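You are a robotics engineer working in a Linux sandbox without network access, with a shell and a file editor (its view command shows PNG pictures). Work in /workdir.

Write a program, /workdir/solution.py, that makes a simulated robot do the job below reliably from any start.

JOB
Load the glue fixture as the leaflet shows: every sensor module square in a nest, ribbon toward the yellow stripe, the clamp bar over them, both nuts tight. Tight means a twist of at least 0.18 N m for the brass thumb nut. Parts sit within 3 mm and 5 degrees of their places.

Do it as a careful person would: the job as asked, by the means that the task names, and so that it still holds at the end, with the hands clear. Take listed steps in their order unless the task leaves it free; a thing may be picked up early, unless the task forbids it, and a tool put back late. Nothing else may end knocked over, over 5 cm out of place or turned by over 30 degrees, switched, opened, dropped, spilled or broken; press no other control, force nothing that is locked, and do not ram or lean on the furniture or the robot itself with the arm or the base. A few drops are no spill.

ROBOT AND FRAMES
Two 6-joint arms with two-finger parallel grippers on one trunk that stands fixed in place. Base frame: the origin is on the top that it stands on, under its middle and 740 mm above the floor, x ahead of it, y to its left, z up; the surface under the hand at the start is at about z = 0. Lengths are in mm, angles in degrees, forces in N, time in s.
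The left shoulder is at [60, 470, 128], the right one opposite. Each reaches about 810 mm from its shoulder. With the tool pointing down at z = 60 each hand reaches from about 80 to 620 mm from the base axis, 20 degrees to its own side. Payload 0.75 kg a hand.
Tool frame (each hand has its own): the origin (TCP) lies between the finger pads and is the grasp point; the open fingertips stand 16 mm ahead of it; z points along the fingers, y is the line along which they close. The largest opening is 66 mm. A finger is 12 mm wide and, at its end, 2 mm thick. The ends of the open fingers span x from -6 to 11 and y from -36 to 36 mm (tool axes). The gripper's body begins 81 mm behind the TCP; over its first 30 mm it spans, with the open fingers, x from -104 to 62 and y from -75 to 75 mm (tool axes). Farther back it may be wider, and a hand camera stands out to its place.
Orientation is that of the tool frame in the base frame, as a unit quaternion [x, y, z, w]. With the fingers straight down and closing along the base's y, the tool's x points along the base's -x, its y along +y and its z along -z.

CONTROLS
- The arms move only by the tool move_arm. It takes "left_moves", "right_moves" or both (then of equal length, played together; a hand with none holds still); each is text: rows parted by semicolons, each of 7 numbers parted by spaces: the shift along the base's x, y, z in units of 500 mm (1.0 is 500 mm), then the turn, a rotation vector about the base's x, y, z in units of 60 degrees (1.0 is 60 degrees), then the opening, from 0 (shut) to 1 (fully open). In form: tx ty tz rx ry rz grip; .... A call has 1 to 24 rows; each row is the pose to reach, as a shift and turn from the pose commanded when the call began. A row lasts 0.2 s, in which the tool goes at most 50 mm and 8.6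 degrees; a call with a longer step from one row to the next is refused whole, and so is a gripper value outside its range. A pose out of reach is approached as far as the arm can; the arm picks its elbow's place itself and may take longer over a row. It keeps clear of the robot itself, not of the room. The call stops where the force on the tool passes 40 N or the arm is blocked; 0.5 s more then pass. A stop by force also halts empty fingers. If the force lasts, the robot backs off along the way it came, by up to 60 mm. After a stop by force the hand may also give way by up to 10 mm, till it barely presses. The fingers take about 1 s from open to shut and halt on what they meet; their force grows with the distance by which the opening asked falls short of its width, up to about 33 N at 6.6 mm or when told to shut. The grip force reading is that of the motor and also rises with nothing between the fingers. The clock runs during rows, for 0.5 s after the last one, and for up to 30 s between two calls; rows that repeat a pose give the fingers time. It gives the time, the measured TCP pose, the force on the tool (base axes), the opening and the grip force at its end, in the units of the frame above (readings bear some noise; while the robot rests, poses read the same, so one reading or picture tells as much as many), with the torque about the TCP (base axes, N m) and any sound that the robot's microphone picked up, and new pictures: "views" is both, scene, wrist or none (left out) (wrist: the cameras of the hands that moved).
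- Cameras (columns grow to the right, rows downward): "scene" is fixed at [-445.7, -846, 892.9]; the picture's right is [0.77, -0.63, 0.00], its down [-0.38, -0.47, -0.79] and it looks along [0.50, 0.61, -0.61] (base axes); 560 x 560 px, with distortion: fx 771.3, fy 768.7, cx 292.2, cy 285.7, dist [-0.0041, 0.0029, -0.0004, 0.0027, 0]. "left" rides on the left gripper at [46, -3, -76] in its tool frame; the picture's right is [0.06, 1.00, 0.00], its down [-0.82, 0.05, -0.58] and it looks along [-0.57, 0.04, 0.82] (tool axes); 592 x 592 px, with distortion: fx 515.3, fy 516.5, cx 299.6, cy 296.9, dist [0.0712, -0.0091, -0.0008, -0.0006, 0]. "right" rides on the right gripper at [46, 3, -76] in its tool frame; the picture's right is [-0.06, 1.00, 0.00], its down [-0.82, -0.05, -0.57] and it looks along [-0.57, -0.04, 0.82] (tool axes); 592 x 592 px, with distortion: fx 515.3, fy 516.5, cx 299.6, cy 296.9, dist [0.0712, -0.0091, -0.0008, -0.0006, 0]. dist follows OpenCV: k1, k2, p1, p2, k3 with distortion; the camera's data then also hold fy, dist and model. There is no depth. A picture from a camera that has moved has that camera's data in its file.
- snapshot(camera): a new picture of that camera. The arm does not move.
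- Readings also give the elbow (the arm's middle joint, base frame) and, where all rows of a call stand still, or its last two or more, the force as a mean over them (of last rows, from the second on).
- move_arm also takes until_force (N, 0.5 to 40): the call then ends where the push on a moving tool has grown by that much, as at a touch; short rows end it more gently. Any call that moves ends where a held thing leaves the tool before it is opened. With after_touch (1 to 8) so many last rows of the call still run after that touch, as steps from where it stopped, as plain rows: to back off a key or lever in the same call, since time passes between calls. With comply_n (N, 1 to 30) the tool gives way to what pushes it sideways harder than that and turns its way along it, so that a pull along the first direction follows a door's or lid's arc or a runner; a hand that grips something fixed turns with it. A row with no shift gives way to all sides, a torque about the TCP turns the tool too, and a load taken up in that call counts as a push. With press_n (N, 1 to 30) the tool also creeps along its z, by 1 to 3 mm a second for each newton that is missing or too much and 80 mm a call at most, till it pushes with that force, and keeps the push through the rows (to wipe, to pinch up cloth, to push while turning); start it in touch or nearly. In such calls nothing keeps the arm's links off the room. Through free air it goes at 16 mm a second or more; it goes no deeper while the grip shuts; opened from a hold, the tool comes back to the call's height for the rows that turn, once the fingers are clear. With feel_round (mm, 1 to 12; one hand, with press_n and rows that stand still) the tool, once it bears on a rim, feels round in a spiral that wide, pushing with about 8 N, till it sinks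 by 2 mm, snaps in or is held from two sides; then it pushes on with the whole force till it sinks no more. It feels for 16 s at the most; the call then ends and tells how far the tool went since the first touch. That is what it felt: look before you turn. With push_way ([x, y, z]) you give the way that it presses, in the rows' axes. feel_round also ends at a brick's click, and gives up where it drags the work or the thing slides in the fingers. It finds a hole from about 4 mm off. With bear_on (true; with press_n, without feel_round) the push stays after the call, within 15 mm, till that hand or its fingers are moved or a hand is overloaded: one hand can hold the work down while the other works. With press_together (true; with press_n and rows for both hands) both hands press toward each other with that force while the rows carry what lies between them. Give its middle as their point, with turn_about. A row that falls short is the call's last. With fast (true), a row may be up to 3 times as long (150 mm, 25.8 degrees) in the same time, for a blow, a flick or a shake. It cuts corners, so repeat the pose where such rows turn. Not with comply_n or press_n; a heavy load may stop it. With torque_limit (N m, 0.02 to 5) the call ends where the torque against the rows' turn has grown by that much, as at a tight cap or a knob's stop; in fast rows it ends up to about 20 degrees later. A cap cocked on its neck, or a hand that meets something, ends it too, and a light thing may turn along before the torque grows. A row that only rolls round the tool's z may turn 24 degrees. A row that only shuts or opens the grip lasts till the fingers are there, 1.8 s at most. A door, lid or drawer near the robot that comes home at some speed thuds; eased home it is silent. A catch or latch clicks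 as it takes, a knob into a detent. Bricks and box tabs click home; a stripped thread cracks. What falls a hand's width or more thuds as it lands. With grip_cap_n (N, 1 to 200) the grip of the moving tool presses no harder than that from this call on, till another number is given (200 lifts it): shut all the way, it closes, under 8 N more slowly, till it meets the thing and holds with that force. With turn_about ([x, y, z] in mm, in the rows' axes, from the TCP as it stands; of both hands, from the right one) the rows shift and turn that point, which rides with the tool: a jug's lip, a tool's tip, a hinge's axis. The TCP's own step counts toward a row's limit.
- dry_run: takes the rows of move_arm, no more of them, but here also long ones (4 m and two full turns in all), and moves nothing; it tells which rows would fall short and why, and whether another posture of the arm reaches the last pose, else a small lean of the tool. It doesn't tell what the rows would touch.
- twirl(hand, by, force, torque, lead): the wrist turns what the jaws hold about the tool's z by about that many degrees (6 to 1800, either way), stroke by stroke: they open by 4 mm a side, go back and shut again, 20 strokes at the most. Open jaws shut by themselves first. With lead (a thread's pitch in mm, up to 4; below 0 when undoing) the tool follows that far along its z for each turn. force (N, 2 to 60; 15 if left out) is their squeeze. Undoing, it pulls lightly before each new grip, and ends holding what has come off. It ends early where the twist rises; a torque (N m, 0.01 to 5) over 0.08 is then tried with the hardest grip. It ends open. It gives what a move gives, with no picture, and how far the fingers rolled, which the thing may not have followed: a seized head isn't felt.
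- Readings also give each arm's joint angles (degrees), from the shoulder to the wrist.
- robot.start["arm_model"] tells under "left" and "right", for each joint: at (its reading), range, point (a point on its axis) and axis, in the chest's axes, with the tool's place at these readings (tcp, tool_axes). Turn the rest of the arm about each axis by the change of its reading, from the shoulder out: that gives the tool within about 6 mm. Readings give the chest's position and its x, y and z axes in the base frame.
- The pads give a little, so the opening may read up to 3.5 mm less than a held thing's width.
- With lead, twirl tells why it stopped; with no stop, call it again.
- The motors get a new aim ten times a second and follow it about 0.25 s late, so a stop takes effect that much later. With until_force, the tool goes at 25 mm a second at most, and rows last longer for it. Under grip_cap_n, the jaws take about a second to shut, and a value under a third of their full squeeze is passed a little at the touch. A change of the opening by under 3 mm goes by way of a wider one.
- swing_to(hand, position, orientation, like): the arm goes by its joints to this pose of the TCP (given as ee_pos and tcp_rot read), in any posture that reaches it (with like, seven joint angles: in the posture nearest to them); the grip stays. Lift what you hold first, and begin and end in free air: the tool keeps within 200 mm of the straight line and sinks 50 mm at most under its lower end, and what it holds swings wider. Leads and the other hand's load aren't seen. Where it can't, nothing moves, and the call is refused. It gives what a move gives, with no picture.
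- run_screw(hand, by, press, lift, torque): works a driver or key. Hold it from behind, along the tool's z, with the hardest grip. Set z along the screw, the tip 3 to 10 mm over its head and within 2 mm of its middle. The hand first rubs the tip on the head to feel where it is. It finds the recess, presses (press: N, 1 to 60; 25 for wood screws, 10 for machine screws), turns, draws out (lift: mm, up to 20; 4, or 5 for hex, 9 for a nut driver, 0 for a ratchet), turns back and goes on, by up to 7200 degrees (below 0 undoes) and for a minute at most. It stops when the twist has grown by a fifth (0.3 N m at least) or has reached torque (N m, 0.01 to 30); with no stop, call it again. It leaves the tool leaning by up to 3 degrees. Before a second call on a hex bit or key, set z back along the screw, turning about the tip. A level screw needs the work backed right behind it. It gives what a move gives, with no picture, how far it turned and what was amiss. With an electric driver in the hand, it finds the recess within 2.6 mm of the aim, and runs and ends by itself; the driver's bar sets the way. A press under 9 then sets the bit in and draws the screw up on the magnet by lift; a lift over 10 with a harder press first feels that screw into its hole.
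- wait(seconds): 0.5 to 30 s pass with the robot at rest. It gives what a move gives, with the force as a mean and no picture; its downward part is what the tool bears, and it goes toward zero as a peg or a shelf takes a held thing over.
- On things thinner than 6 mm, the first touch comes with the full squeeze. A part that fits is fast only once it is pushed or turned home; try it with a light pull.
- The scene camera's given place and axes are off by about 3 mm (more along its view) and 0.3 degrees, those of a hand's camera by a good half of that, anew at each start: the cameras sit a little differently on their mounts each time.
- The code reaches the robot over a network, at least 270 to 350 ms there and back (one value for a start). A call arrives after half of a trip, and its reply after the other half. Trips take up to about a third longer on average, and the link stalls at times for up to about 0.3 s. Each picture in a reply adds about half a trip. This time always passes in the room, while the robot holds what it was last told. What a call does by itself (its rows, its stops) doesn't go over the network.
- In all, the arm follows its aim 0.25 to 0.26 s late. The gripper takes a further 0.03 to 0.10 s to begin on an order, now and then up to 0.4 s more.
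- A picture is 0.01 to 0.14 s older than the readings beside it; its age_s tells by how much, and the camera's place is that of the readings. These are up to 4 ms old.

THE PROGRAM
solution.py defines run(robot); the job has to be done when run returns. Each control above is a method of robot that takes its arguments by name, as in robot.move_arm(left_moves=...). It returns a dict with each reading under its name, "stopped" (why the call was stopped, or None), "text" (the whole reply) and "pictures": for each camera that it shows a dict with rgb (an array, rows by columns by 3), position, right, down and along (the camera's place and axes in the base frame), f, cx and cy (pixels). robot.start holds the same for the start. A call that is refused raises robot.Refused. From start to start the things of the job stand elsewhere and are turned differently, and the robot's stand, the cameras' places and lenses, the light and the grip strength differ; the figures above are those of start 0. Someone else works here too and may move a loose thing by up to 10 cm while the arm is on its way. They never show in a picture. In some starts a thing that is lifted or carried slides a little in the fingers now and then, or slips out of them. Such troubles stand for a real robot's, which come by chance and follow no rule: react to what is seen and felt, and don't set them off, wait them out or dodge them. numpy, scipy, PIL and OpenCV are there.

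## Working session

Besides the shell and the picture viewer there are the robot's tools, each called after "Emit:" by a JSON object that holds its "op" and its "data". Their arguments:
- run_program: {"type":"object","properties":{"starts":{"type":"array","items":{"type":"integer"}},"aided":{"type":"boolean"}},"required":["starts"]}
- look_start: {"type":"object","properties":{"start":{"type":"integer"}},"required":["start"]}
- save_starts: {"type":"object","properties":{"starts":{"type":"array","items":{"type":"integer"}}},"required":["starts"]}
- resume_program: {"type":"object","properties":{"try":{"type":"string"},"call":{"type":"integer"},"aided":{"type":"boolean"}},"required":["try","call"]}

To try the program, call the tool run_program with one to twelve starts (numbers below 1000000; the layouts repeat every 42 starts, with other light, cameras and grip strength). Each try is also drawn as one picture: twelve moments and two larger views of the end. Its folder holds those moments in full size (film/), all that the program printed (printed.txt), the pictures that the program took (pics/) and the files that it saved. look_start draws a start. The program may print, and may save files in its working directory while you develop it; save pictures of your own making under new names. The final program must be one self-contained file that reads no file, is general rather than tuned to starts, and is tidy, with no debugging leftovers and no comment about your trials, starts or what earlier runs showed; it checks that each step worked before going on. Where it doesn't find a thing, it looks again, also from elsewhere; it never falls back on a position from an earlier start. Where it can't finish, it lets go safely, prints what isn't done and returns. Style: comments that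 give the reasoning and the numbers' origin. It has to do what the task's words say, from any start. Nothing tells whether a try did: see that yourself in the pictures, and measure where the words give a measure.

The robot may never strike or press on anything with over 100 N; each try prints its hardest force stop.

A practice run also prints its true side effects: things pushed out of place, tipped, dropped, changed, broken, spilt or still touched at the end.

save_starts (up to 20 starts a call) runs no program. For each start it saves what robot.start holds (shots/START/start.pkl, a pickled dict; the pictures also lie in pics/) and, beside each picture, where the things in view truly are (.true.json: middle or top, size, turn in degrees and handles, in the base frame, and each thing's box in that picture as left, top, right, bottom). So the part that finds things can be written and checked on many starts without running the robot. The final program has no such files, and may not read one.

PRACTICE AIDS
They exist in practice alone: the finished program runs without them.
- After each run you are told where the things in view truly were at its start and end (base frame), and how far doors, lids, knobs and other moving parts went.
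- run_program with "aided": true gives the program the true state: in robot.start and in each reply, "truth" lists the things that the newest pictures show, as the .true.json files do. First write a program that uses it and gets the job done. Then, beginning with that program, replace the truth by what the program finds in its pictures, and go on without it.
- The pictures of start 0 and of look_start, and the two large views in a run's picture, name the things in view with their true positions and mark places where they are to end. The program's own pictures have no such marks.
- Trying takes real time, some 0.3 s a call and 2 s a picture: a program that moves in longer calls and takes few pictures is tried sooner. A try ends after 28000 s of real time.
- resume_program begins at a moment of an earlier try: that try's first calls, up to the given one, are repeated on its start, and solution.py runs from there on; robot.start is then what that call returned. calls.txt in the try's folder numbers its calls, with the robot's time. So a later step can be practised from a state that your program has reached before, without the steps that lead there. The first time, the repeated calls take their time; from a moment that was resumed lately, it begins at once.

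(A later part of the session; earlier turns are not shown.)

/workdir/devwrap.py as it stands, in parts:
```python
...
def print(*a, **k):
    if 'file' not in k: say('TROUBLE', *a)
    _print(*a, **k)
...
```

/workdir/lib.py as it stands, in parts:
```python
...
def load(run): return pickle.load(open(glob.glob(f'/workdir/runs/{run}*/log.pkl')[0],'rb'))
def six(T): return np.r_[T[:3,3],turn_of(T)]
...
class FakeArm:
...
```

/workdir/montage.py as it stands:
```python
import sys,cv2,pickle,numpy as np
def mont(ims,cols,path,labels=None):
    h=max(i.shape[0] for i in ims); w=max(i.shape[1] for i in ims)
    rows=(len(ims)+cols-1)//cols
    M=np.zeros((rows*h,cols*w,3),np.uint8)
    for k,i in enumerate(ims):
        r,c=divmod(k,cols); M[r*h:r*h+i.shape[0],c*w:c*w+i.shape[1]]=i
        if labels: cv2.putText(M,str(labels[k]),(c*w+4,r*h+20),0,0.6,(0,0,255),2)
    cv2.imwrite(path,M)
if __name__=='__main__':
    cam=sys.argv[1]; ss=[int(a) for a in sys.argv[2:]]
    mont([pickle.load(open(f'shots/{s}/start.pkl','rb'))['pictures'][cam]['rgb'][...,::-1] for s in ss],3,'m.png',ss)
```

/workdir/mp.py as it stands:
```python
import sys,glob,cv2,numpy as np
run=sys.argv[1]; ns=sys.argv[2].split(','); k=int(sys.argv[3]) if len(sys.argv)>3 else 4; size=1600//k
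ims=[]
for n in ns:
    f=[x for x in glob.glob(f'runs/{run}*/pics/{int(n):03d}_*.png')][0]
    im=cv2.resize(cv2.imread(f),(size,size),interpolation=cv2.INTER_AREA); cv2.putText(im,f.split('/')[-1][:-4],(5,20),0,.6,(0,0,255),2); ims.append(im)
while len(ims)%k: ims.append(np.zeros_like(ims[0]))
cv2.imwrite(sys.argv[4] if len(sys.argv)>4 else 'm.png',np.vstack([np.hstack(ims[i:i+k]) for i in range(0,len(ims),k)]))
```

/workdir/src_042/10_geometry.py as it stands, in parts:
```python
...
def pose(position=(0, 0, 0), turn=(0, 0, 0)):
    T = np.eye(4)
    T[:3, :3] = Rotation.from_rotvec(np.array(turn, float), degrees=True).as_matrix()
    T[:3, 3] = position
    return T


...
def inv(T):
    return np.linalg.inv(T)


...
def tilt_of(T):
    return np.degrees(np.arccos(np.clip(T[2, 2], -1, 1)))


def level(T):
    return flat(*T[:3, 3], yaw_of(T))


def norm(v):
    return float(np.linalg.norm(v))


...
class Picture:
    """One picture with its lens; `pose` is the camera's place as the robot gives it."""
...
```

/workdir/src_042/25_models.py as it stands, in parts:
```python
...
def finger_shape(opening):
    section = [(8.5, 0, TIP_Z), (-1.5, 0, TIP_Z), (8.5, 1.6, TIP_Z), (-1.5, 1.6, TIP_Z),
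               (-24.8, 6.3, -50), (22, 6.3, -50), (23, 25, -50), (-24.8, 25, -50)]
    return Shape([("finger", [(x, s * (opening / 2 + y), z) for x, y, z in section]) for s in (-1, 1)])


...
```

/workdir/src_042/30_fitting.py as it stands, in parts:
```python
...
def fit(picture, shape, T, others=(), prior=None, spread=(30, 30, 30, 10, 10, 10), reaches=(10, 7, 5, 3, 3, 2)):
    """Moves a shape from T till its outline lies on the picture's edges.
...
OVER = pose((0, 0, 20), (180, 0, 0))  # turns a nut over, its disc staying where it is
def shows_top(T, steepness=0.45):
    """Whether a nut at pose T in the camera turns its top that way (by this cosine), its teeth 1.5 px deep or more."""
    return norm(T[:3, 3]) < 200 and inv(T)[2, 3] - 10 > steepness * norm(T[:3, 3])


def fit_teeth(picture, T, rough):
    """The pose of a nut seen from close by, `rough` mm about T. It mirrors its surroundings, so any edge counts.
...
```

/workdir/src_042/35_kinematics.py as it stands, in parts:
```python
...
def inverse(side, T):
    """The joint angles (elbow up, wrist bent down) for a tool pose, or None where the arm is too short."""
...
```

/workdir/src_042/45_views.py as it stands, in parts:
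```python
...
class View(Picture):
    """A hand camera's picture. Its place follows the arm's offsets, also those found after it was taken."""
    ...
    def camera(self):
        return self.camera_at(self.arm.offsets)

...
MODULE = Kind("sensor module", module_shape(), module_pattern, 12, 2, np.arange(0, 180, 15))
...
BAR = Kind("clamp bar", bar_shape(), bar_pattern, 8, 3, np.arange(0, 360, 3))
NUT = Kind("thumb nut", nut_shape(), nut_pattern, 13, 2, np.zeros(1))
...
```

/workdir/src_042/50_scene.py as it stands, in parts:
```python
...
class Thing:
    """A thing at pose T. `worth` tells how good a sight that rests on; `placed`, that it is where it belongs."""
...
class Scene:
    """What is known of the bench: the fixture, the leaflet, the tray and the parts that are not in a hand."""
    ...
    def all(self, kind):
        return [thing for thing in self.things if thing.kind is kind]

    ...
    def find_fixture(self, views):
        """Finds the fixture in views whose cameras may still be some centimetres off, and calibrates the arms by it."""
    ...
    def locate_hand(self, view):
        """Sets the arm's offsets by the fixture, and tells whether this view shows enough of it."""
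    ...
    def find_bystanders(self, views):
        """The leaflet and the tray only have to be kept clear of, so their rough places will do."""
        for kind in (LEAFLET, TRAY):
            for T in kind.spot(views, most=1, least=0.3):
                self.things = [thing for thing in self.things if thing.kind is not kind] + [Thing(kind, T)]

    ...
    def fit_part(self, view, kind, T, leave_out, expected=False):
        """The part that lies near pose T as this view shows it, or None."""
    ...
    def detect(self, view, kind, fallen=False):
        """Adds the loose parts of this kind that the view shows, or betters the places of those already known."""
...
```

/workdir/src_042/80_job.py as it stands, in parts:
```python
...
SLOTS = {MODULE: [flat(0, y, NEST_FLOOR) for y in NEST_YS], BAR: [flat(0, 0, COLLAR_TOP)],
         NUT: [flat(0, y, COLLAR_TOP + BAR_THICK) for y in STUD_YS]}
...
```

View /workdir/m.png

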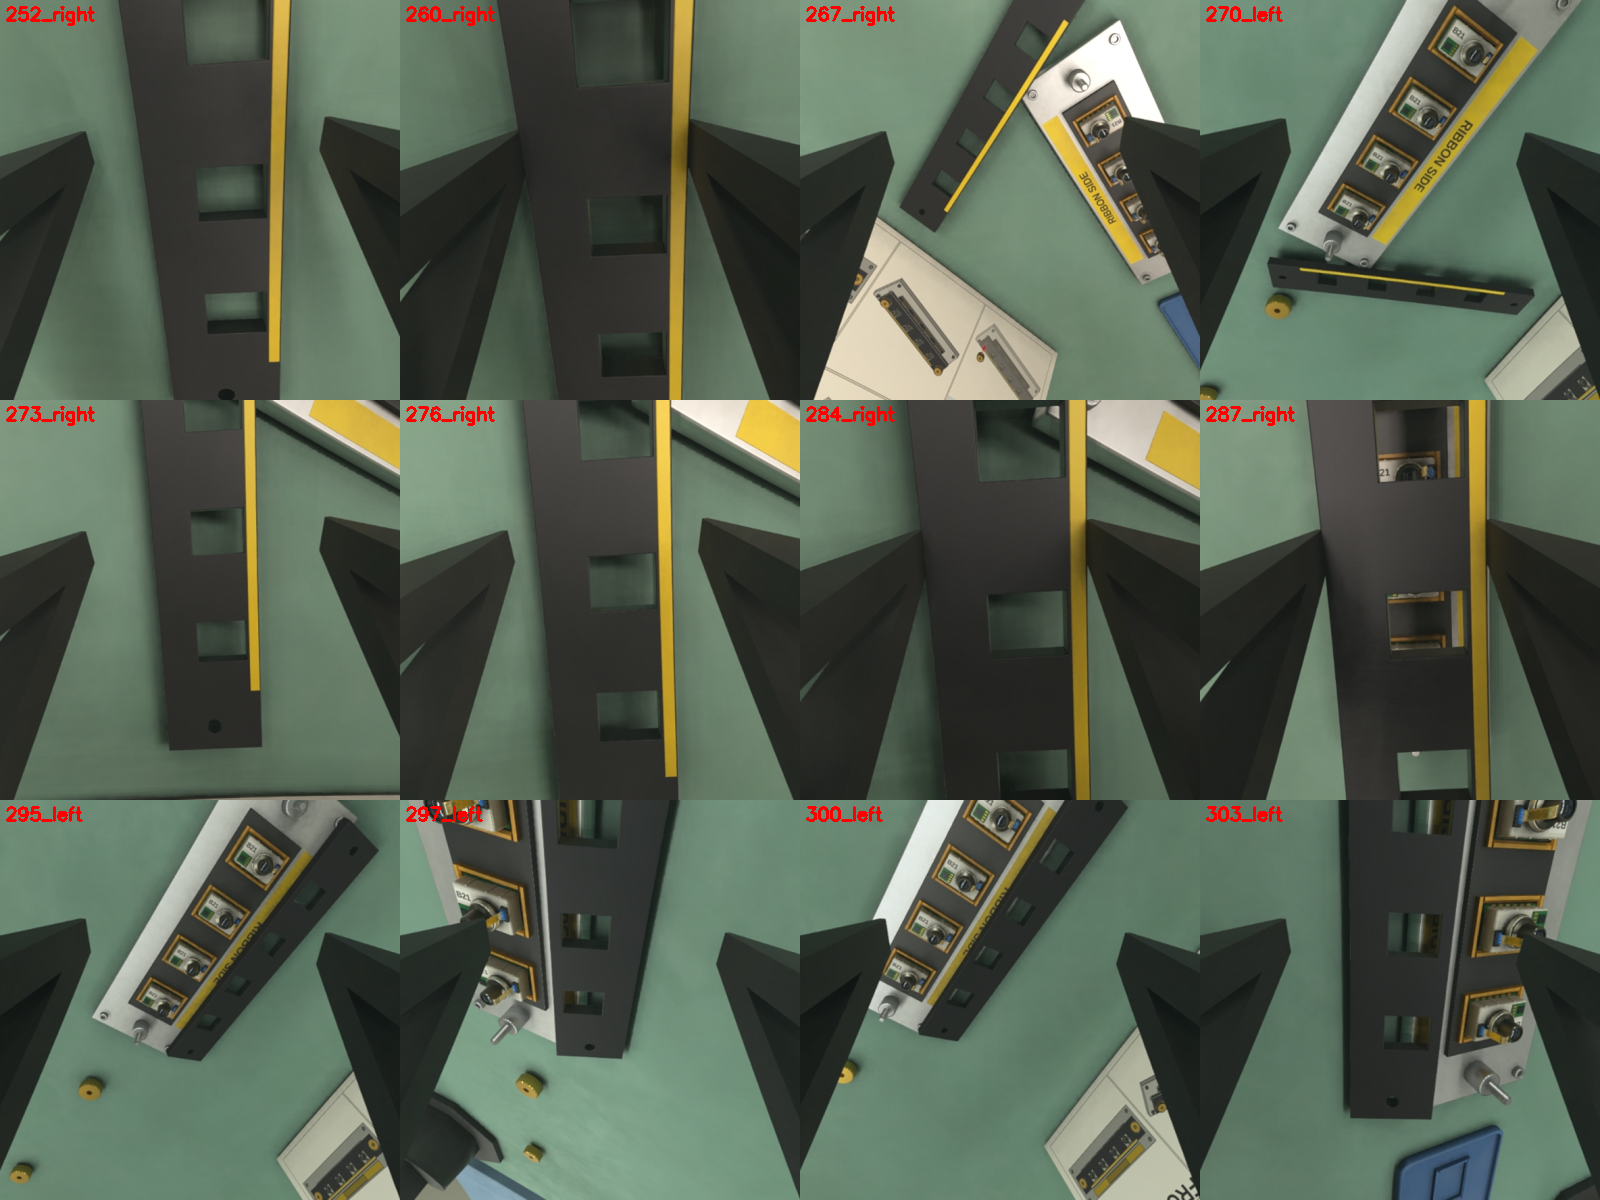

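View /workdir/m2.png

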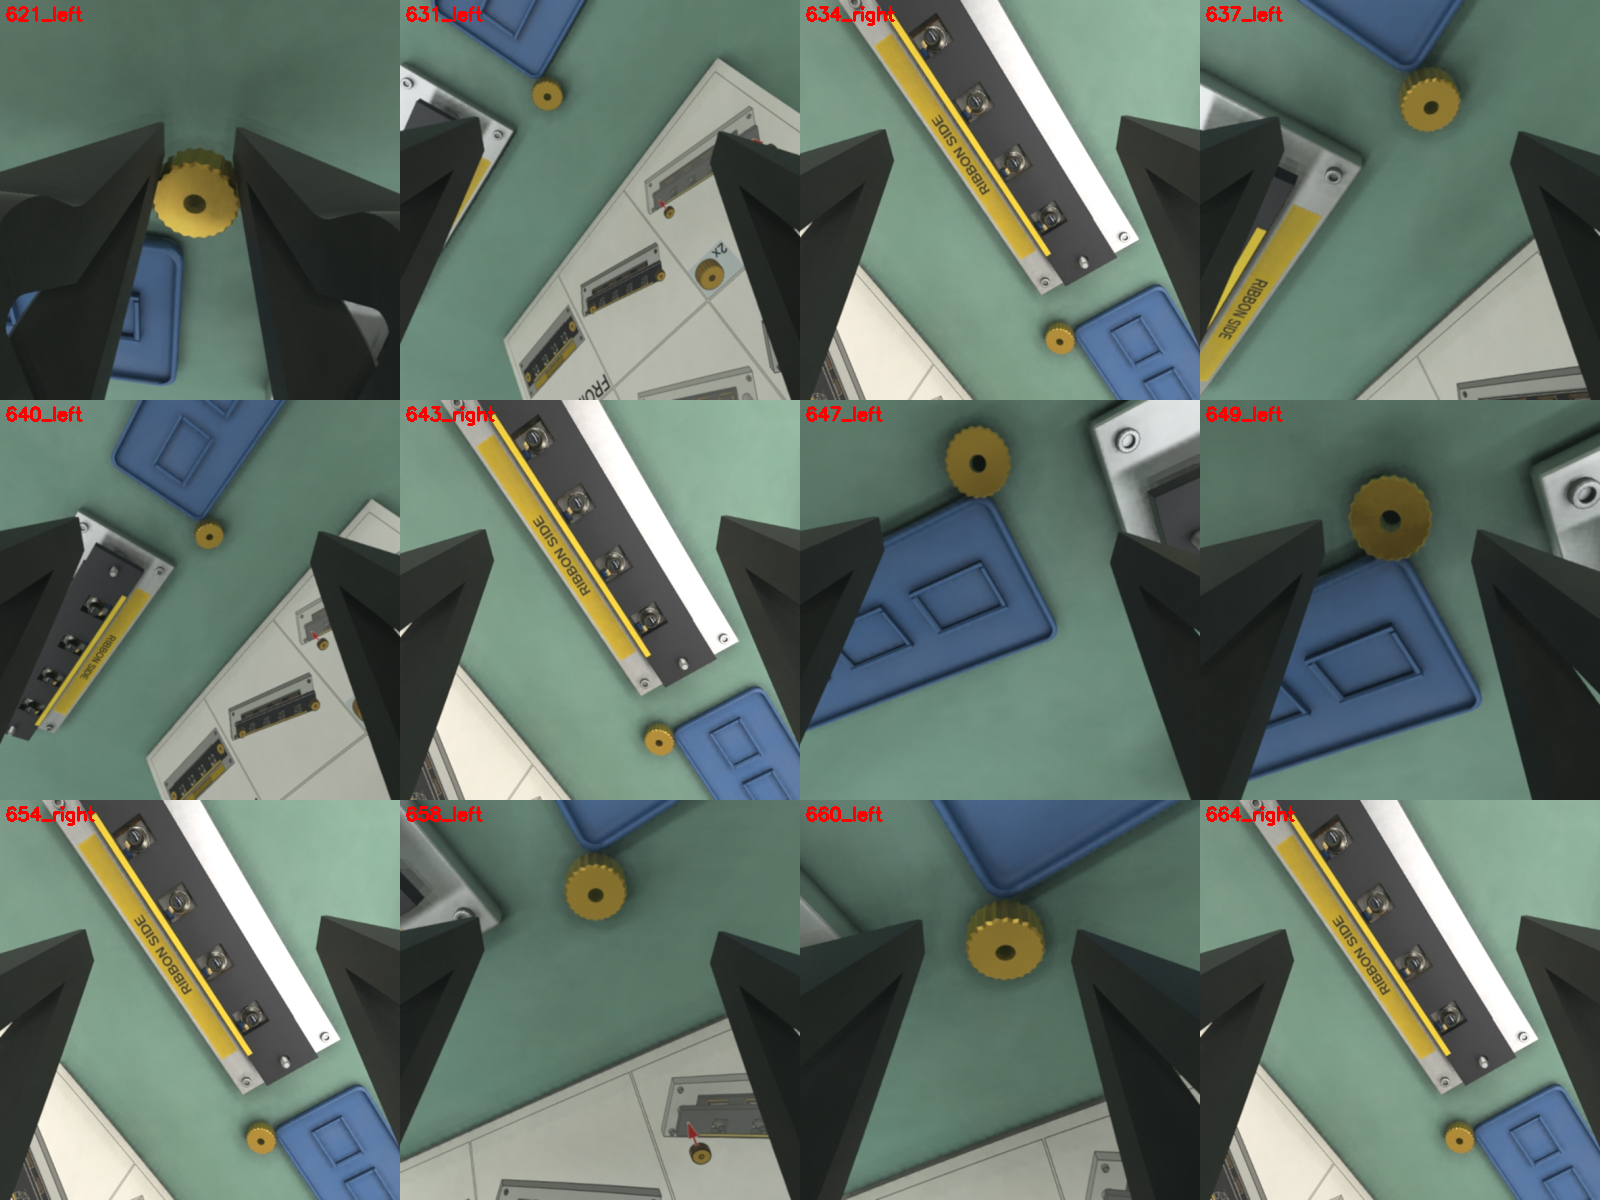

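View /workdir/m3.png

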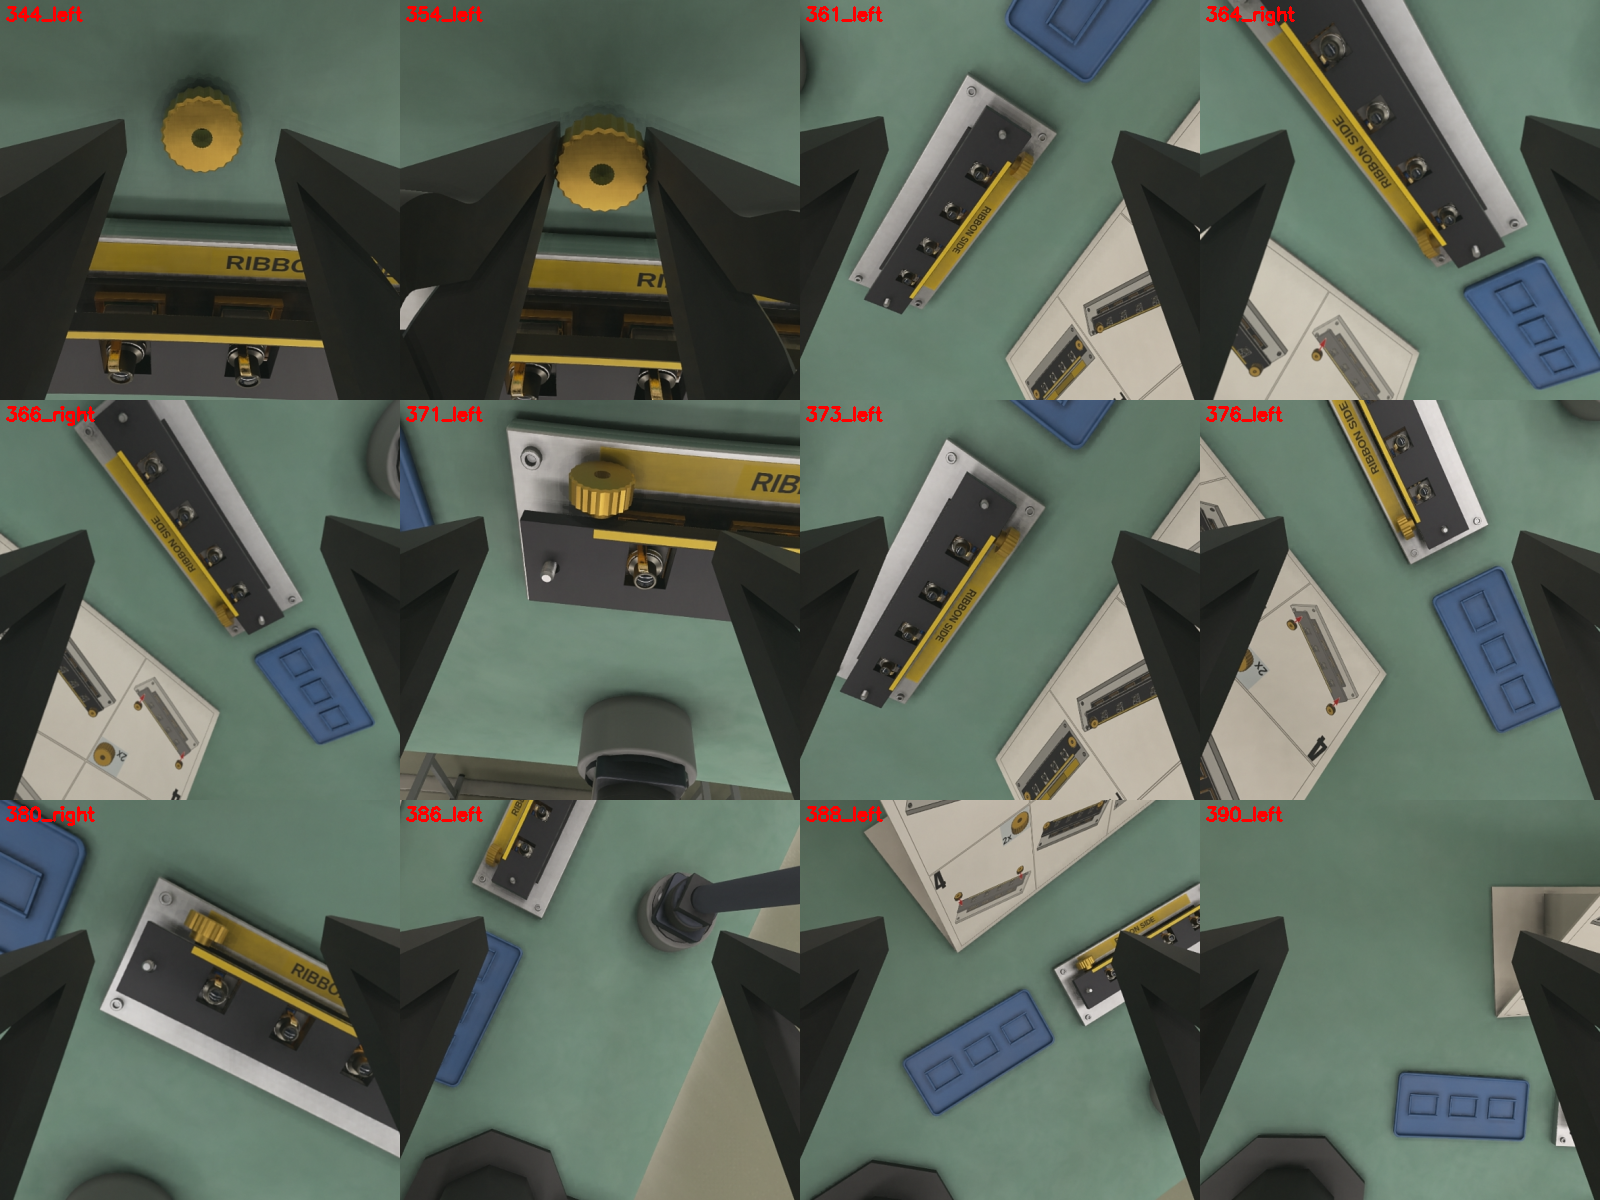

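```bash
cd /workdir && cat src/10_geometry.py src/35_kinematics.py; sed -n 1,200p src/20_shapes.py; sed -n 70,120p lib.py; nproc
```

```text
"""Loads the glue fixture: four sensor modules into their nests, the clamp bar over them, then both thumb nuts tight.

The arms are soft and their readings are off by millimetres and degrees, while a nest leaves about 1 mm of play. So all
fine work is steered by the hand cameras. A part's or the fixture's shape is fitted to each picture: the fixture tells
where the hand truly is, and the held part how it sits in the fingers. Each step is checked by sight, by the fingers'
opening or the wrist's twist. When one fails, the hands are emptied, missing parts are sought, and it is planned anew.
"""
import copy
import functools

import cv2
import numpy as np
from scipy.optimize import minimize
from scipy.spatial import ConvexHull
from scipy.spatial.transform import Rotation

# ---------------------------------------------------------------- poses
# A pose is a 4x4 matrix; lengths are in mm, angles in degrees.


def pose(position=(0, 0, 0), turn=(0, 0, 0)):
    T = np.eye(4)
    T[:3, :3] = Rotation.from_rotvec(np.array(turn, float), degrees=True).as_matrix()
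    T[:3, 3] = position
    return T


def flat(x, y, z=0.0, yaw=0.0):
    return pose((x, y, z), (0, 0, yaw))


def moved(T, x=0.0, y=0.0, z=0.0):
    return pose((x, y, z)) @ T


def inv(T):
    return np.linalg.inv(T)


def apply(T, points):
    return np.asarray(points, float) @ T[:3, :3].T + T[:3, 3]


def turn_of(T):
    return Rotation.from_matrix(T[:3, :3]).as_rotvec(degrees=True)


def yaw_of(T):
    return np.degrees(np.arctan2(T[1, 0], T[0, 0]))


def tilt_of(T):
    return np.degrees(np.arccos(np.clip(T[2, 2], -1, 1)))


def level(T):
    return flat(*T[:3, 3], yaw_of(T))


def norm(v):
    return float(np.linalg.norm(v))


def unit(v):
    return v / (np.linalg.norm(v, axis=-1, keepdims=True) + 1e-12)


# ---------------------------------------------------------------- pictures


class Picture:
    """One picture with its lens; `pose` is the camera's place as the robot gives it."""

    def __init__(self, data):
        self.rgb = np.asarray(data["rgb"])
        self.image = cv2.GaussianBlur(self.rgb.astype(np.float32), (0, 0), 0.7)
        self.palette = LOG_COLOUR
        self.height, self.width = self.rgb.shape[:2]
        self.f = float(data["f"])
        self.K = np.array([[self.f, 0, data["cx"]], [0, data.get("fy", self.f), data["cy"]], [0, 0, 1]])
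        self.dist = np.array(data.get("dist", np.zeros(5)), float)
        u, _, v = np.linalg.svd(np.array([data["right"], data["down"], data["along"]], float).T)
        self.pose = np.eye(4)
        self.pose[:3, :3] = u @ v
        self.pose[:3, 3] = data["position"]

    def project(self, points):
        """Pixels of points in the camera's frame; points far outside the view stay far outside."""
        z = np.maximum(points[..., 2], 1e-3)
        x, y = points[..., 0] / z, points[..., 1] / z
        r = np.minimum(x * x + y * y, 1.5)
        k1, k2, p1, p2, k3 = self.dist
        g = 1 + r * (k1 + r * (k2 + r * k3))
        xc, yc = np.clip(x, -1, 1), np.clip(y, -1, 1)
        u = x * g + 2 * p1 * xc * yc + p2 * (r + 2 * xc * xc)
        v = y * g + p1 * (r + 2 * yc * yc) + 2 * p2 * xc * yc
        return np.stack([self.K[0, 0] * u + self.K[0, 2], self.K[1, 1] * v + self.K[1, 2]], -1)

    def rays(self, pixels):
        pixels = np.ascontiguousarray(pixels, float).reshape(-1, 1, 2)
        n = cv2.undistortPoints(pixels, self.K, self.dist).reshape(-1, 2)
        return unit(np.c_[n, np.ones(len(n))])

    def inside(self, pixels, margin=2):
        u, v = pixels[..., 0], pixels[..., 1]
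        return (u >= margin) & (v >= margin) & (u <= self.width - 1 - margin) & (v <= self.height - 1 - margin)

    def sample(self, pixels, image=None):
        """Colours at a 2-D array of pixel places."""
        pixels = np.clip(pixels, -5, 5000).astype(np.float32)
        return cv2.remap(self.image if image is None else image, pixels[..., 0], pixels[..., 1],
                         cv2.INTER_LINEAR, borderMode=cv2.BORDER_REPLICATE)


# ---------------------------------------------------------------- kinematics
# Joints: waist, shoulder, elbow, forearm roll, wrist pitch, wrist roll. Lengths and ranges are those of
# robot.start["arm_model"]. `side` is +1 for the left arm and -1 for the right, its mirror image.
SHOULDER = np.array([60.0, 470.0, 128.0])
UPPER_ARM, FOREARM, HAND = (59.55, 0.0, 300.0), 300.0, 200.0
JOINT_LOW = np.array([-175, -104, 2, -175, -105, -175.0])
JOINT_HIGH = np.array([175, 70, 178, 175, 126, 175.0])
DOWN = pose(turn=(0, 180, 0))  # fingers down, closing along y, the camera on the -x side
FLANGE = pose(turn=(0, 90, 0))  # from the wrist's axes to the tool's


def about(axis, angle, shift=(0, 0, 0)):
    c, s = np.cos(np.radians(angle)), np.sin(np.radians(angle))
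    i, j = (axis + 1) % 3, (axis + 2) % 3
    T = np.eye(4)
    T[i, i], T[i, j], T[j, i], T[j, j] = c, -s, s, c
    T[:3, 3] = shift
    return T


def elbow_frame(side, q):
    return about(2, -side * q[0], SHOULDER * (1, side, 1)) @ about(1, q[1]) @ about(1, q[2] - 90, UPPER_ARM)


def forward(side, q):
    wrist = about(0, -side * q[3], (FOREARM, 0, 0)) @ about(1, q[4]) @ about(0, -side * q[5])
    return elbow_frame(side, q) @ wrist @ about(1, 90, (HAND, 0, 0))


def inverse(side, T):
    """The joint angles (elbow up, wrist bent down) for a tool pose, or None where the arm is too short."""
    x, y, z = T[:3, 3] - HAND * T[:3, 2] - SHOULDER * (1, side, 1)
    upper, bend = norm(UPPER_ARM), np.degrees(np.arctan2(UPPER_ARM[0], UPPER_ARM[2]))
    cosine = (x * x + y * y + z * z - upper ** 2 - FOREARM ** 2) / (2 * upper * FOREARM)
    if abs(cosine) >= 1:
        return None
    fold = np.arccos(cosine)
    lean = np.arctan2(np.hypot(x, y), z) - np.arctan2(FOREARM * np.sin(fold), upper + FOREARM * cosine)
    q = [-side * np.degrees(np.arctan2(y, x)), np.degrees(lean) - bend, np.degrees(fold) + bend]
    R = elbow_frame(side, q)[:3, :3].T @ T[:3, :3] @ FLANGE[:3, :3].T
    a, b, c = np.degrees([np.arctan2(R[1, 0], -R[2, 0]), np.arccos(np.clip(R[0, 0], -1, 1)),
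                          np.arctan2(R[0, 1], R[0, 2])])
    return np.array(q + [-side * a, b, -side * c])


def outward_of(side, T):
    """The level line from the arm's shoulder to a pose."""
    return (T[:3, 3] - SHOULDER * (1, side, 1)) * (1, 1, 0)


def difference(A, B):
    """Shift and turn, in base axes, from pose B to pose A."""
    return np.r_[A[:3, 3] - B[:3, 3], turn_of(A @ inv(B))]


def jacobian(side, q, frame=np.eye(4)):
    """How a frame on the tool shifts and turns per degree of each joint."""
    here = forward(side, q) @ frame
    return np.stack([difference(forward(side, q + step) @ frame, here) / 0.01 for step in 0.01 * np.eye(6)], 1)


def reach(side, T, margin=6.0):
    """As inverse, but None also where a joint comes within `margin` degrees of its end or the elbow of straight."""
    q = inverse(side, T)
    fine = q is not None and (q > JOINT_LOW + margin).all() and (q < JOINT_HIGH - margin).all()
    return q if fine and q[2] > 22 + 2 * margin and q[4] > 5 else None


# ---------------------------------------------------------------- shapes
# Colours under neutral light. Only the ratios between them are used, so brightness and colour cast drop out.
COLOURS = {
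    "table": (92, 122, 106), "steel": (160, 160, 160), "steel side": (105, 105, 105), "mat": (52, 52, 54),
    "rim": (180, 130, 48), "stripe": (190, 162, 36), "housing": (165, 160, 155), "board": (32, 80, 52),
    "chip": (48, 48, 48), "lens": (52, 50, 44), "plug": (45, 105, 185), "ribbon": (120, 105, 55),
    "brass": (140, 108, 40), "bar": (56, 56, 62), "bar side": (34, 36, 38), "finger": (34, 36, 35),
    "tray": (60, 90, 135), "paper": (200, 195, 180),
}
MATERIAL = {name: k for k, name in enumerate(COLOURS)}
LOG_COLOUR = np.log(np.array(list(COLOURS.values()), float))


def box(x0, x1, y0, y1, z0, z1):
    return [(x, y, z) for x in (x0, x1) for y in (y0, y1) for z in (z0, z1)]


def lathe(x, y, profile, sides=20):
    """A convex round body about an upright axis; the profile lists (radius, height)."""
    a = np.arange(sides) * 2 * np.pi / sides
    grow = 2 / (1 + np.cos(np.pi / sides))  # so the polygon has the circle's mean radius
    return [(x + grow * r * c, y + grow * r * s, z) for r, z in profile for c, s in zip(np.cos(a), np.sin(a))]


class Shape:
    """A thing as a union of convex pieces, each of one material, given as (material, corner points)."""

    def __init__(self, pieces):
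        planes, edges, spheres = [], [], []
        for k, (_, points) in enumerate(pieces):
            points = np.array(points, float)
            hull = ConvexHull(points)
            faces = hull.equations
            planes.append(np.unique(faces.round(6) + 0.0, axis=0))
            for i, others in enumerate(hull.neighbors):
                for corner, j in enumerate(others):
                    if i < j and faces[i, :3] @ faces[j, :3] < 0.9999:
                        a, b = points[np.delete(hull.simplices[i], corner)]
                        edges.append(np.r_[a, b, faces[i], faces[j], k])
            middle = (points.min(0) + points.max(0)) / 2
            spheres.append(np.r_[middle, np.linalg.norm(points - middle, axis=1).max()])
        self.planes, self.edges, self.spheres = planes, np.array(edges), np.array(spheres)
        self.material = np.array([MATERIAL[name] for name, _ in pieces])
        self.corners = np.vstack([points for _, points in pieces])

    def cast(self, T, rays):
        """For rays from the camera (T: the thing's pose there): the distance to the first piece met, and that piece."""
        eye, rays = inv(T)[:3, 3], rays @ T[:3, :3]
        depth, piece = np.full(len(rays), np.inf), np.full(len(rays), -1)
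        offset = self.spheres[:, :3] - eye
        near = (offset ** 2).sum(1)[:, None] - (offset @ rays.T) ** 2 < self.spheres[:, 3:] ** 2
        for k in np.flatnonzero(near.any(1)):
            ids = np.flatnonzero(near[k])
            planes = self.planes[k]
            slope = planes[:, :3] @ rays[ids].T
            slope[np.abs(slope) < 1e-9] = 1e-9
            reach = -(planes[:, :3] @ eye + planes[:, 3])[:, None] / slope
            enter = np.where(slope < 0, reach, -np.inf).max(0)
            hit = (enter < np.where(slope > 0, reach, np.inf).min(0)) & (enter > 0) & (enter < depth[ids])
            depth[ids[hit]], piece[ids[hit]] = enter[hit], k
        return depth, piece

    def gap(self, T, balls, limit):
        """The least distance, up to `limit`, between the shape at pose T and balls given as (x, y, z, radius)."""
        centres, radii = apply(inv(T), balls[:, :3]), balls[:, 3]
        rough = np.linalg.norm(centres[:, None] - self.spheres[:, :3], axis=2) - self.spheres[:, 3] - radii[:, None]
        for k in np.flatnonzero(rough.min(0) < limit):
            planes = self.planes[k]
            outside = (centres @ planes[:, :3].T + planes[:, 3]).max(1) - radii
            limit = min(limit, np.maximum(outside, rough[:, k]).min())
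        return limit


def cast(things, rays):
    """Distance and material along each ray in a list of (shape, pose in the camera); the table lies behind all."""
    depth, material = np.full(len(rays), np.inf), np.full(len(rays), MATERIAL["table"])
    for shape, T in things:
        d, piece = shape.cast(T, rays)
        nearer = d < depth
        depth[nearer], material[nearer] = d[nearer], shape.material[piece[nearer]]
    return depth, material
    if n=='clamp bar': return BAR,flat(c[0],c[1],c[2]-4,t['yaw']+90)
    if n=='brass thumb nut': return NUT,flat(c[0],c[1],c[2]-7.5,0)
    if n=='leaflet': return LEAFLET,flat(c[0],c[1],0,t['yaw']+90)@flat(-96.5,0)
    return TRAY,flat(c[0],c[1],0,t['yaw']+90)
KINDS={k.name:k for k in (FIXTURE,MODULE,BAR,NUT,TRAY,LEAFLET,STAND)}
_L={}
def log(run):
    if run not in _L: _L[run]=pickle.load(open(glob.glob(f'/workdir/runs/{run}/log.pkl')[0],'rb'))
    return _L[run]
def moment(run,n):
    """view and scene as they were at call n"""
    v=[v for v in log(run)['views'] if v['n']<=n][-1]; a=FakeArm({'given':None,**v}); a.offsets=v['offsets']
    pic=dict(v['pic']); pic['rgb']=cv2.imdecode(pic['rgb'],1)
    a.read=v['read'] if 'read' in v else inverse(a.side,Picture(pic).pose@inv(v['given']))
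    a.tool=forward(a.side,a.read+a.offsets); a.joints=a.read+a.offsets; a.bench=v.get('bench',a.bench)
    a.load=v['load'] and Thing(KINDS[v['load'][0]],v['load'][1])
    S=Scene([a,FakeArm({'given':None,**v})]); S.things=[]
    for k,T,p in v['things']: S.things.append(Thing(KINDS[k],T)); S.things[-1].placed=p
    S.fixture=(S.all(FIXTURE)+[None])[0]; V=View(a,pic); V.truth=v['truth']; V.n=v['n']
    return V,S
def bright(im,g=.6): return (255*(im/255.)**g).astype(np.uint8)
def overlay(V,S,thing,T,k=1.5,leave=None):
    pic=V.hues() if thing.kind in (NUT,BAR) else V
    im=bright(cv2.resize(V.rgb[...,::-1],None,fx=k,fy=k,interpolation=cv2.INTER_CUBIC))
    return draw(pic,[(thing.kind.shape,T)],k=k,others=S.behind(V,leave or [thing]),img=im)
def scatter(x,y,c=None,title='',size=(380,270)):
    x,y=np.asarray(x,float),np.asarray(y,float); w,h=size; im=np.full((h,w,3),255,np.uint8)
    x0,x1,y0,y1=x.min(),x.max()+1e-6,*np.percentile(y,[.5,99.5]); y0,y1=y0-.1*(y1-y0),y1+.1*(y1-y0)+1e-6
    for v in np.linspace(y0,y1,6)[1:-1]:
        r=int(h-(v-y0)/(y1-y0)*h); cv2.line(im,(0,r),(w,r),(225,)*3); cv2.putText(im,'%.2f'%v,(0,r),0,.38,(0,0,0))
    for k in range(len(x)): cv2.circle(im,(int(35+(x[k]-x0)/(x1-x0)*(w-40)),int(h-(y[k]-y0)/(y1-y0)*h)),2,c[k] if c is not None else (0,0,0),-1)
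    cv2.putText(im,'%s x %.0f..%.0f'%(title,x0,x1),(30,12),0,.42,(0,0,0)); cv2.rectangle(im,(0,0),(w-1,h-1),(0,0,0)); return im
def series(run,hand,nmax=1e9):
    L=log(run); side=1 if hand=='left' else -1
    q=np.delete(L['start'][hand+'_joint angles'],2); C=DOWN.copy(); C[:3,3]=L['start'][hand+'_ee_pos']
    out=[]; prev=q
    for n,h,rows,t,j,p,st,F in L['calls']:
        if h!=hand: continue
        if n>nmax or st: break
        d=rows[-1,:6]*np.repeat((500,60),3); C=pose(C[:3,3]+d[:3],d[3:])@pose(turn=turn_of(C))
        q=np.delete(j,2); q=q+np.linalg.pinv(jacobian(side,q)[:3])@(p-forward(side,q)[:3,3])
        out.append((n,inverse(side,C),q,q-prev,len(rows),t,C,F)); prev=q
    return out
def wrap(angle): return (angle + 180) % 360 - 180
2
```

```bash
cd /workdir && cat > raw.py <<'E'
"""views from runs without a log: only pictures and their camera data"""
from lib import *
def data(f):
    d=json.load(open(f[:-4]+'.json')); d['rgb']=cv2.imread(f)[...,::-1].copy(); return d
_A={}
def arms_of(run):
    if run not in _A:
        A={}
        for h in ('left','right'):
            d=data(glob.glob(f'runs/{run}/pics/000_{h}.png')[0]); s=1 if h=='left' else -1
            R=np.array([[0.06*s,1,0],[-0.82,0.05*s,-0.575],[-0.573,0.037*s,0.819]]).T; u,_,v=np.linalg.svd(R)
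            given=np.eye(4); given[:3,:3]=u@v; given[:3,3]=(46,-3*s,-76)
            f=fit(Picture(d),finger_shape(65.9),inv(given),spread=(2,2,2,.2,.2,.2),reaches=(25,15,8,4,3,2))
            A[h]=FakeArm(dict(hand=h,mount=inv(f.T),given=given,width=66)); A[h].load=None; A[h].allowed=lambda T:True
        _A[run]=A
    return _A[run]
def rawview(run,n,width=65.9):
    f=glob.glob(f'runs/{run}/pics/{n:03d}_*.png')[0]; h=f.split('_')[-1][:-4]; d=data(f); a=arms_of(run)[h]
    a.read=inverse(a.side,Picture(d).pose@inv(a.given_mount)); a.width=width; V=View(a,d); V.n=n; return V
def rawscene(run,F,upto=70):
    A=arms_of(run); S=Scene([A['left'],A['right']])
    ns=sorted(int(f.split('/')[-1][:3]) for f in glob.glob(f'runs/{run}/pics/*t.png'))
    V=[rawview(run,n) for n in ns if 0<n][:12]
    S.find_fixture(V[:8])
    for v in V[8:]: S.find_fixture([v])
    S.find_bystanders(V)
    return S
def load_up(S,kinds):
    for k in kinds:
        for slot in SLOTS[k]: S.things.append(Thing(k,S.fixture.T@slot)); S.things[-1].placed=True
def tiltdir(T): return 'at %s tilt %.0f dir %.0f'%(T[:3,3].round(1),tilt_of(T),np.degrees(np.arctan2(T[1,2],T[0,2])))
E
cat > t57.py <<'E'
from raw import *
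run='045_start226'; S=rawscene(run,None); load_up(S,(MODULE,BAR)); S.upset=True
print(six(S.fixture.T))
V=rawview(run,631); S.locate_hand(V); S.detect(V,NUT); print([tiltdir(t.T) for t in S.all(NUT)])
V=rawview(run,640); S.locate_hand(V); S.things=[t for t in S.things if t.kind is not NUT]; S.detect(V,NUT); print([tiltdir(t.T) for t in S.all(NUT)])
part=S.all(NUT)[0]
for n,w in ((647,66),(649,43.5),(658,66),(660,43.5),(668,66),(676,66),(682,66),(684,43.5),(692,66),(694,43.5)):
    V=rawview(run,n,w); S.locate_hand(V)
    seen=S.fit_part(V,NUT,part.T,[part],True)
    print(n,seen and (tiltdir(seen.T),seen.worth,six(inv(part.T)@seen.T)))
    if seen: part.T=level(seen.T) if tilt_of(seen.T)<18 else seen.T
E
python t57.py
```

```text
[ 207.68 -100.26    0.      0.      0.      0.37]
['at [261.9  82.7  -2.6] tilt 1 dir 37']
['at [263.   81.5  -3.1] tilt 0 dir -8']
647 None
649 ('at [259.2  82.7   1.8] tilt 10 dir -34', np.float64(12.159841019834209), array([-3.84,  1.28,  4.89,  5.75,  8.52, -0.56]))
658 None
660 None
668 ('at [259.   82.7  -0.6] tilt 11 dir -26', np.float64(16.580071489027084), array([-0.21, -0.02, -2.4 ,  4.73,  9.67, -0.5 ]))
676 ('at [260.1  83.3   2.2] tilt 11 dir -43', np.float64(11.888077885508384), array([ 1.17,  0.55,  2.85,  7.45,  8.01, -0.52]))
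682 None
684 ('at [258.6  83.3   1.5] tilt 11 dir -27', np.float64(15.736316482684112), array([-1.59,  0.04, -0.74,  4.9 ,  9.8 , -0.53]))
692 None
694 None
```

```bash
cd /workdir && cat > t58.py <<'E'
from raw import *
run='045_start226'; S=rawscene(run,None); load_up(S,(MODULE,BAR)); S.upset=True
V=rawview(run,640); S.locate_hand(V); S.detect(V,NUT)
part=S.all(NUT)[0]
for n,w in ((637,66),(647,66),(649,43.5),(658,66),(660,43.5),(668,66),(676,66),(682,66),(684,43.5),(692,66),(694,43.5),(701,66),(709,66),(716,66)):
    V=rawview(run,n,w); S.locate_hand(V)
    T=part.T; U=inv(V.camera)@T
    f=fit_teeth(V,U,7.5); g=fit_teeth(V,f.T,3)
    print(n,'dist %.0f'%norm(U[:3,3]),shows_top(U,.8),tiltdir(V.camera@f.T),'%.2f'%f.share,f.shows_boss,'|',tiltdir(V.camera@g.T),'%.2f'%g.share,g.shows_boss, fit_teeth(V,U@OVER,7.5).shows_boss)
E
python t58.py; python mp.py 045_start226 422,424,432,438,444,446,450,452,454,459,468,475,479,481,483,485,487,492,500,507,513,515,518,520 6 m.png
```

```text
637 dist 173 True at [260.9  83.5   2. ] tilt 11 dir -32 1.14 False | at [260.9  83.5   1.9] tilt 11 dir -31 1.13 False False
647 dist 166 True at [262.5  82.3   3.2] tilt 8 dir -49 1.18 False | at [261.3  81.1   3.6] tilt 11 dir -7 1.21 False False
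649 dist 128 True at [260.6  83.2   2. ] tilt 12 dir -41 1.13 False | at [260.9  82.8   2. ] tilt 10 dir -38 1.15 False False
658 dist 169 True at [260.8  83.5   1.7] tilt 11 dir -30 1.12 False | at [260.8  83.5   1.7] tilt 11 dir -29 1.11 False False
660 dist 131 True at [260.1  83.2   1.8] tilt 11 dir -28 1.35 False | at [260.1  83.2   1.8] tilt 11 dir -28 1.33 False False
668 dist 169 False at [260.7  83.   -1. ] tilt 11 dir -26 1.44 False | at [261.   82.8  -0.7] tilt 10 dir -26 1.46 False False
676 dist 168 True at [261.7  81.8   1.8] tilt 8 dir -11 1.13 False | at [262.1  83.    2.3] tilt 10 dir -44 1.12 False False
682 dist 168 True at [260.7  83.3   1.2] tilt 11 dir -27 1.16 False | at [260.8  83.3   1.1] tilt 11 dir -27 1.14 False False
684 dist 131 True at [260.1  83.3   1.7] tilt 11 dir -27 1.40 False | at [260.2  83.2   1.6] tilt 11 dir -27 1.38 False False
692 dist 170 True at [260.7  83.6   1.8] tilt 11 dir -30 1.14 False | at [260.8  83.6   1.7] tilt 11 dir -31 1.12 False False
694 dist 131 True at [259.9  83.4   1.9] tilt 11 dir -27 1.34 False | at [259.9  83.4   1.9] tilt 11 dir -28 1.33 False False
701 dist 168 True at [260.8  83.4   1.2] tilt 11 dir -28 1.07 False | at [260.8  83.4   1.2] tilt 11 dir -28 1.04 False False
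709 dist 169 True at [262.2  82.7   2.9] tilt 9 dir -45 1.15 False | at [261.2  81.8   3.2] tilt 11 dir -17 1.17 False False
716 dist 167 True at [261.8  81.6   2.2] tilt 9 dir -6 1.12 False | at [262.   82.7   2.3] tilt 10 dir -35 1.12 False False
```

View /workdir/m.png

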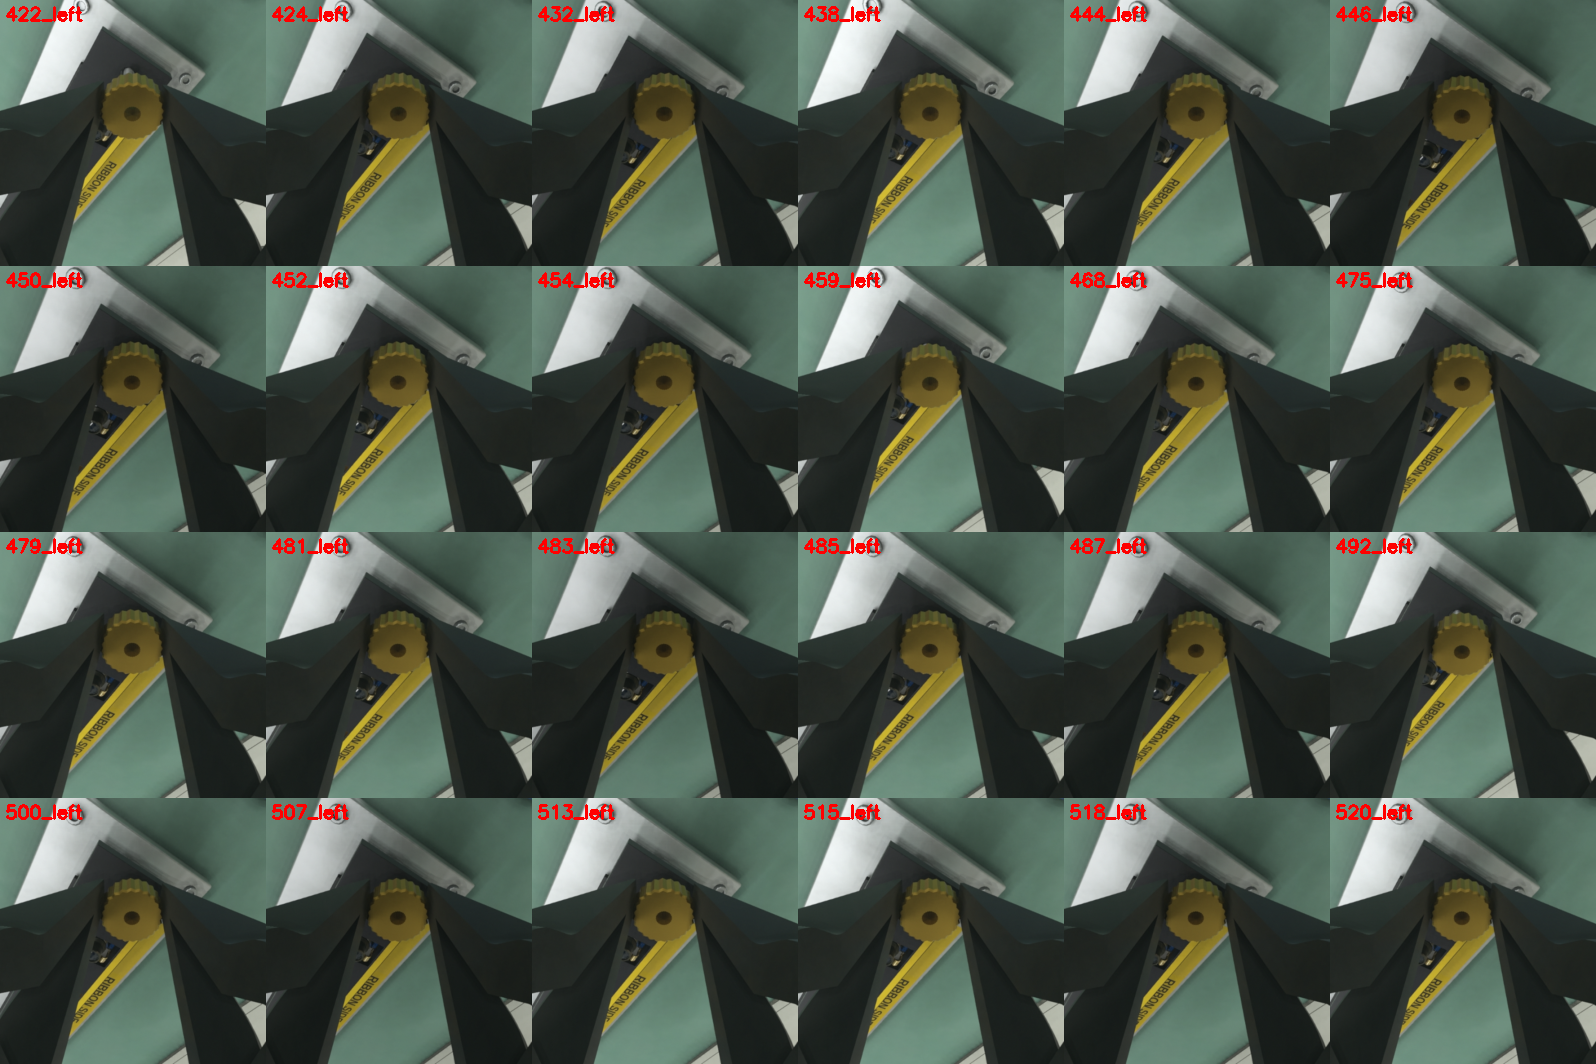

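```bash
cd /workdir && ls runs/045_start226/pics | grep png | tr '\n' ' ' | sed 's/.png//g' | cut -c 600-1150; python mp.py 045_start226 379,381,384,389,391,398,406,408,418,422,528,531,539,546,548,556,559,561,566,568,570,572,574,579,588,592,598,604,606,609,611,613,619,621,631 7 m.png
```

```text
right 264_right 266_right 268_right 270_right 272_right 276_right 280_right 282_right 289_right 293_right 295_right 302_right 309_left 311_left 319_left 323_left 325_left 333_left 339_left 346_left 348_left 351_left 353_left 355_left 360_left 369_left 374_left 376_left 379_left 381_left 384_left 389_left 391_left 398_left 403_right 406_left 408_left 418_left 422_left 424_left 432_left 438_left 444_left 446_left 450_left 452_left 454_left 459_left 468_left 475_left 479_left 481_left 483_left 485_left 487_left 492_left 500_left 507_left 513_left 5
```

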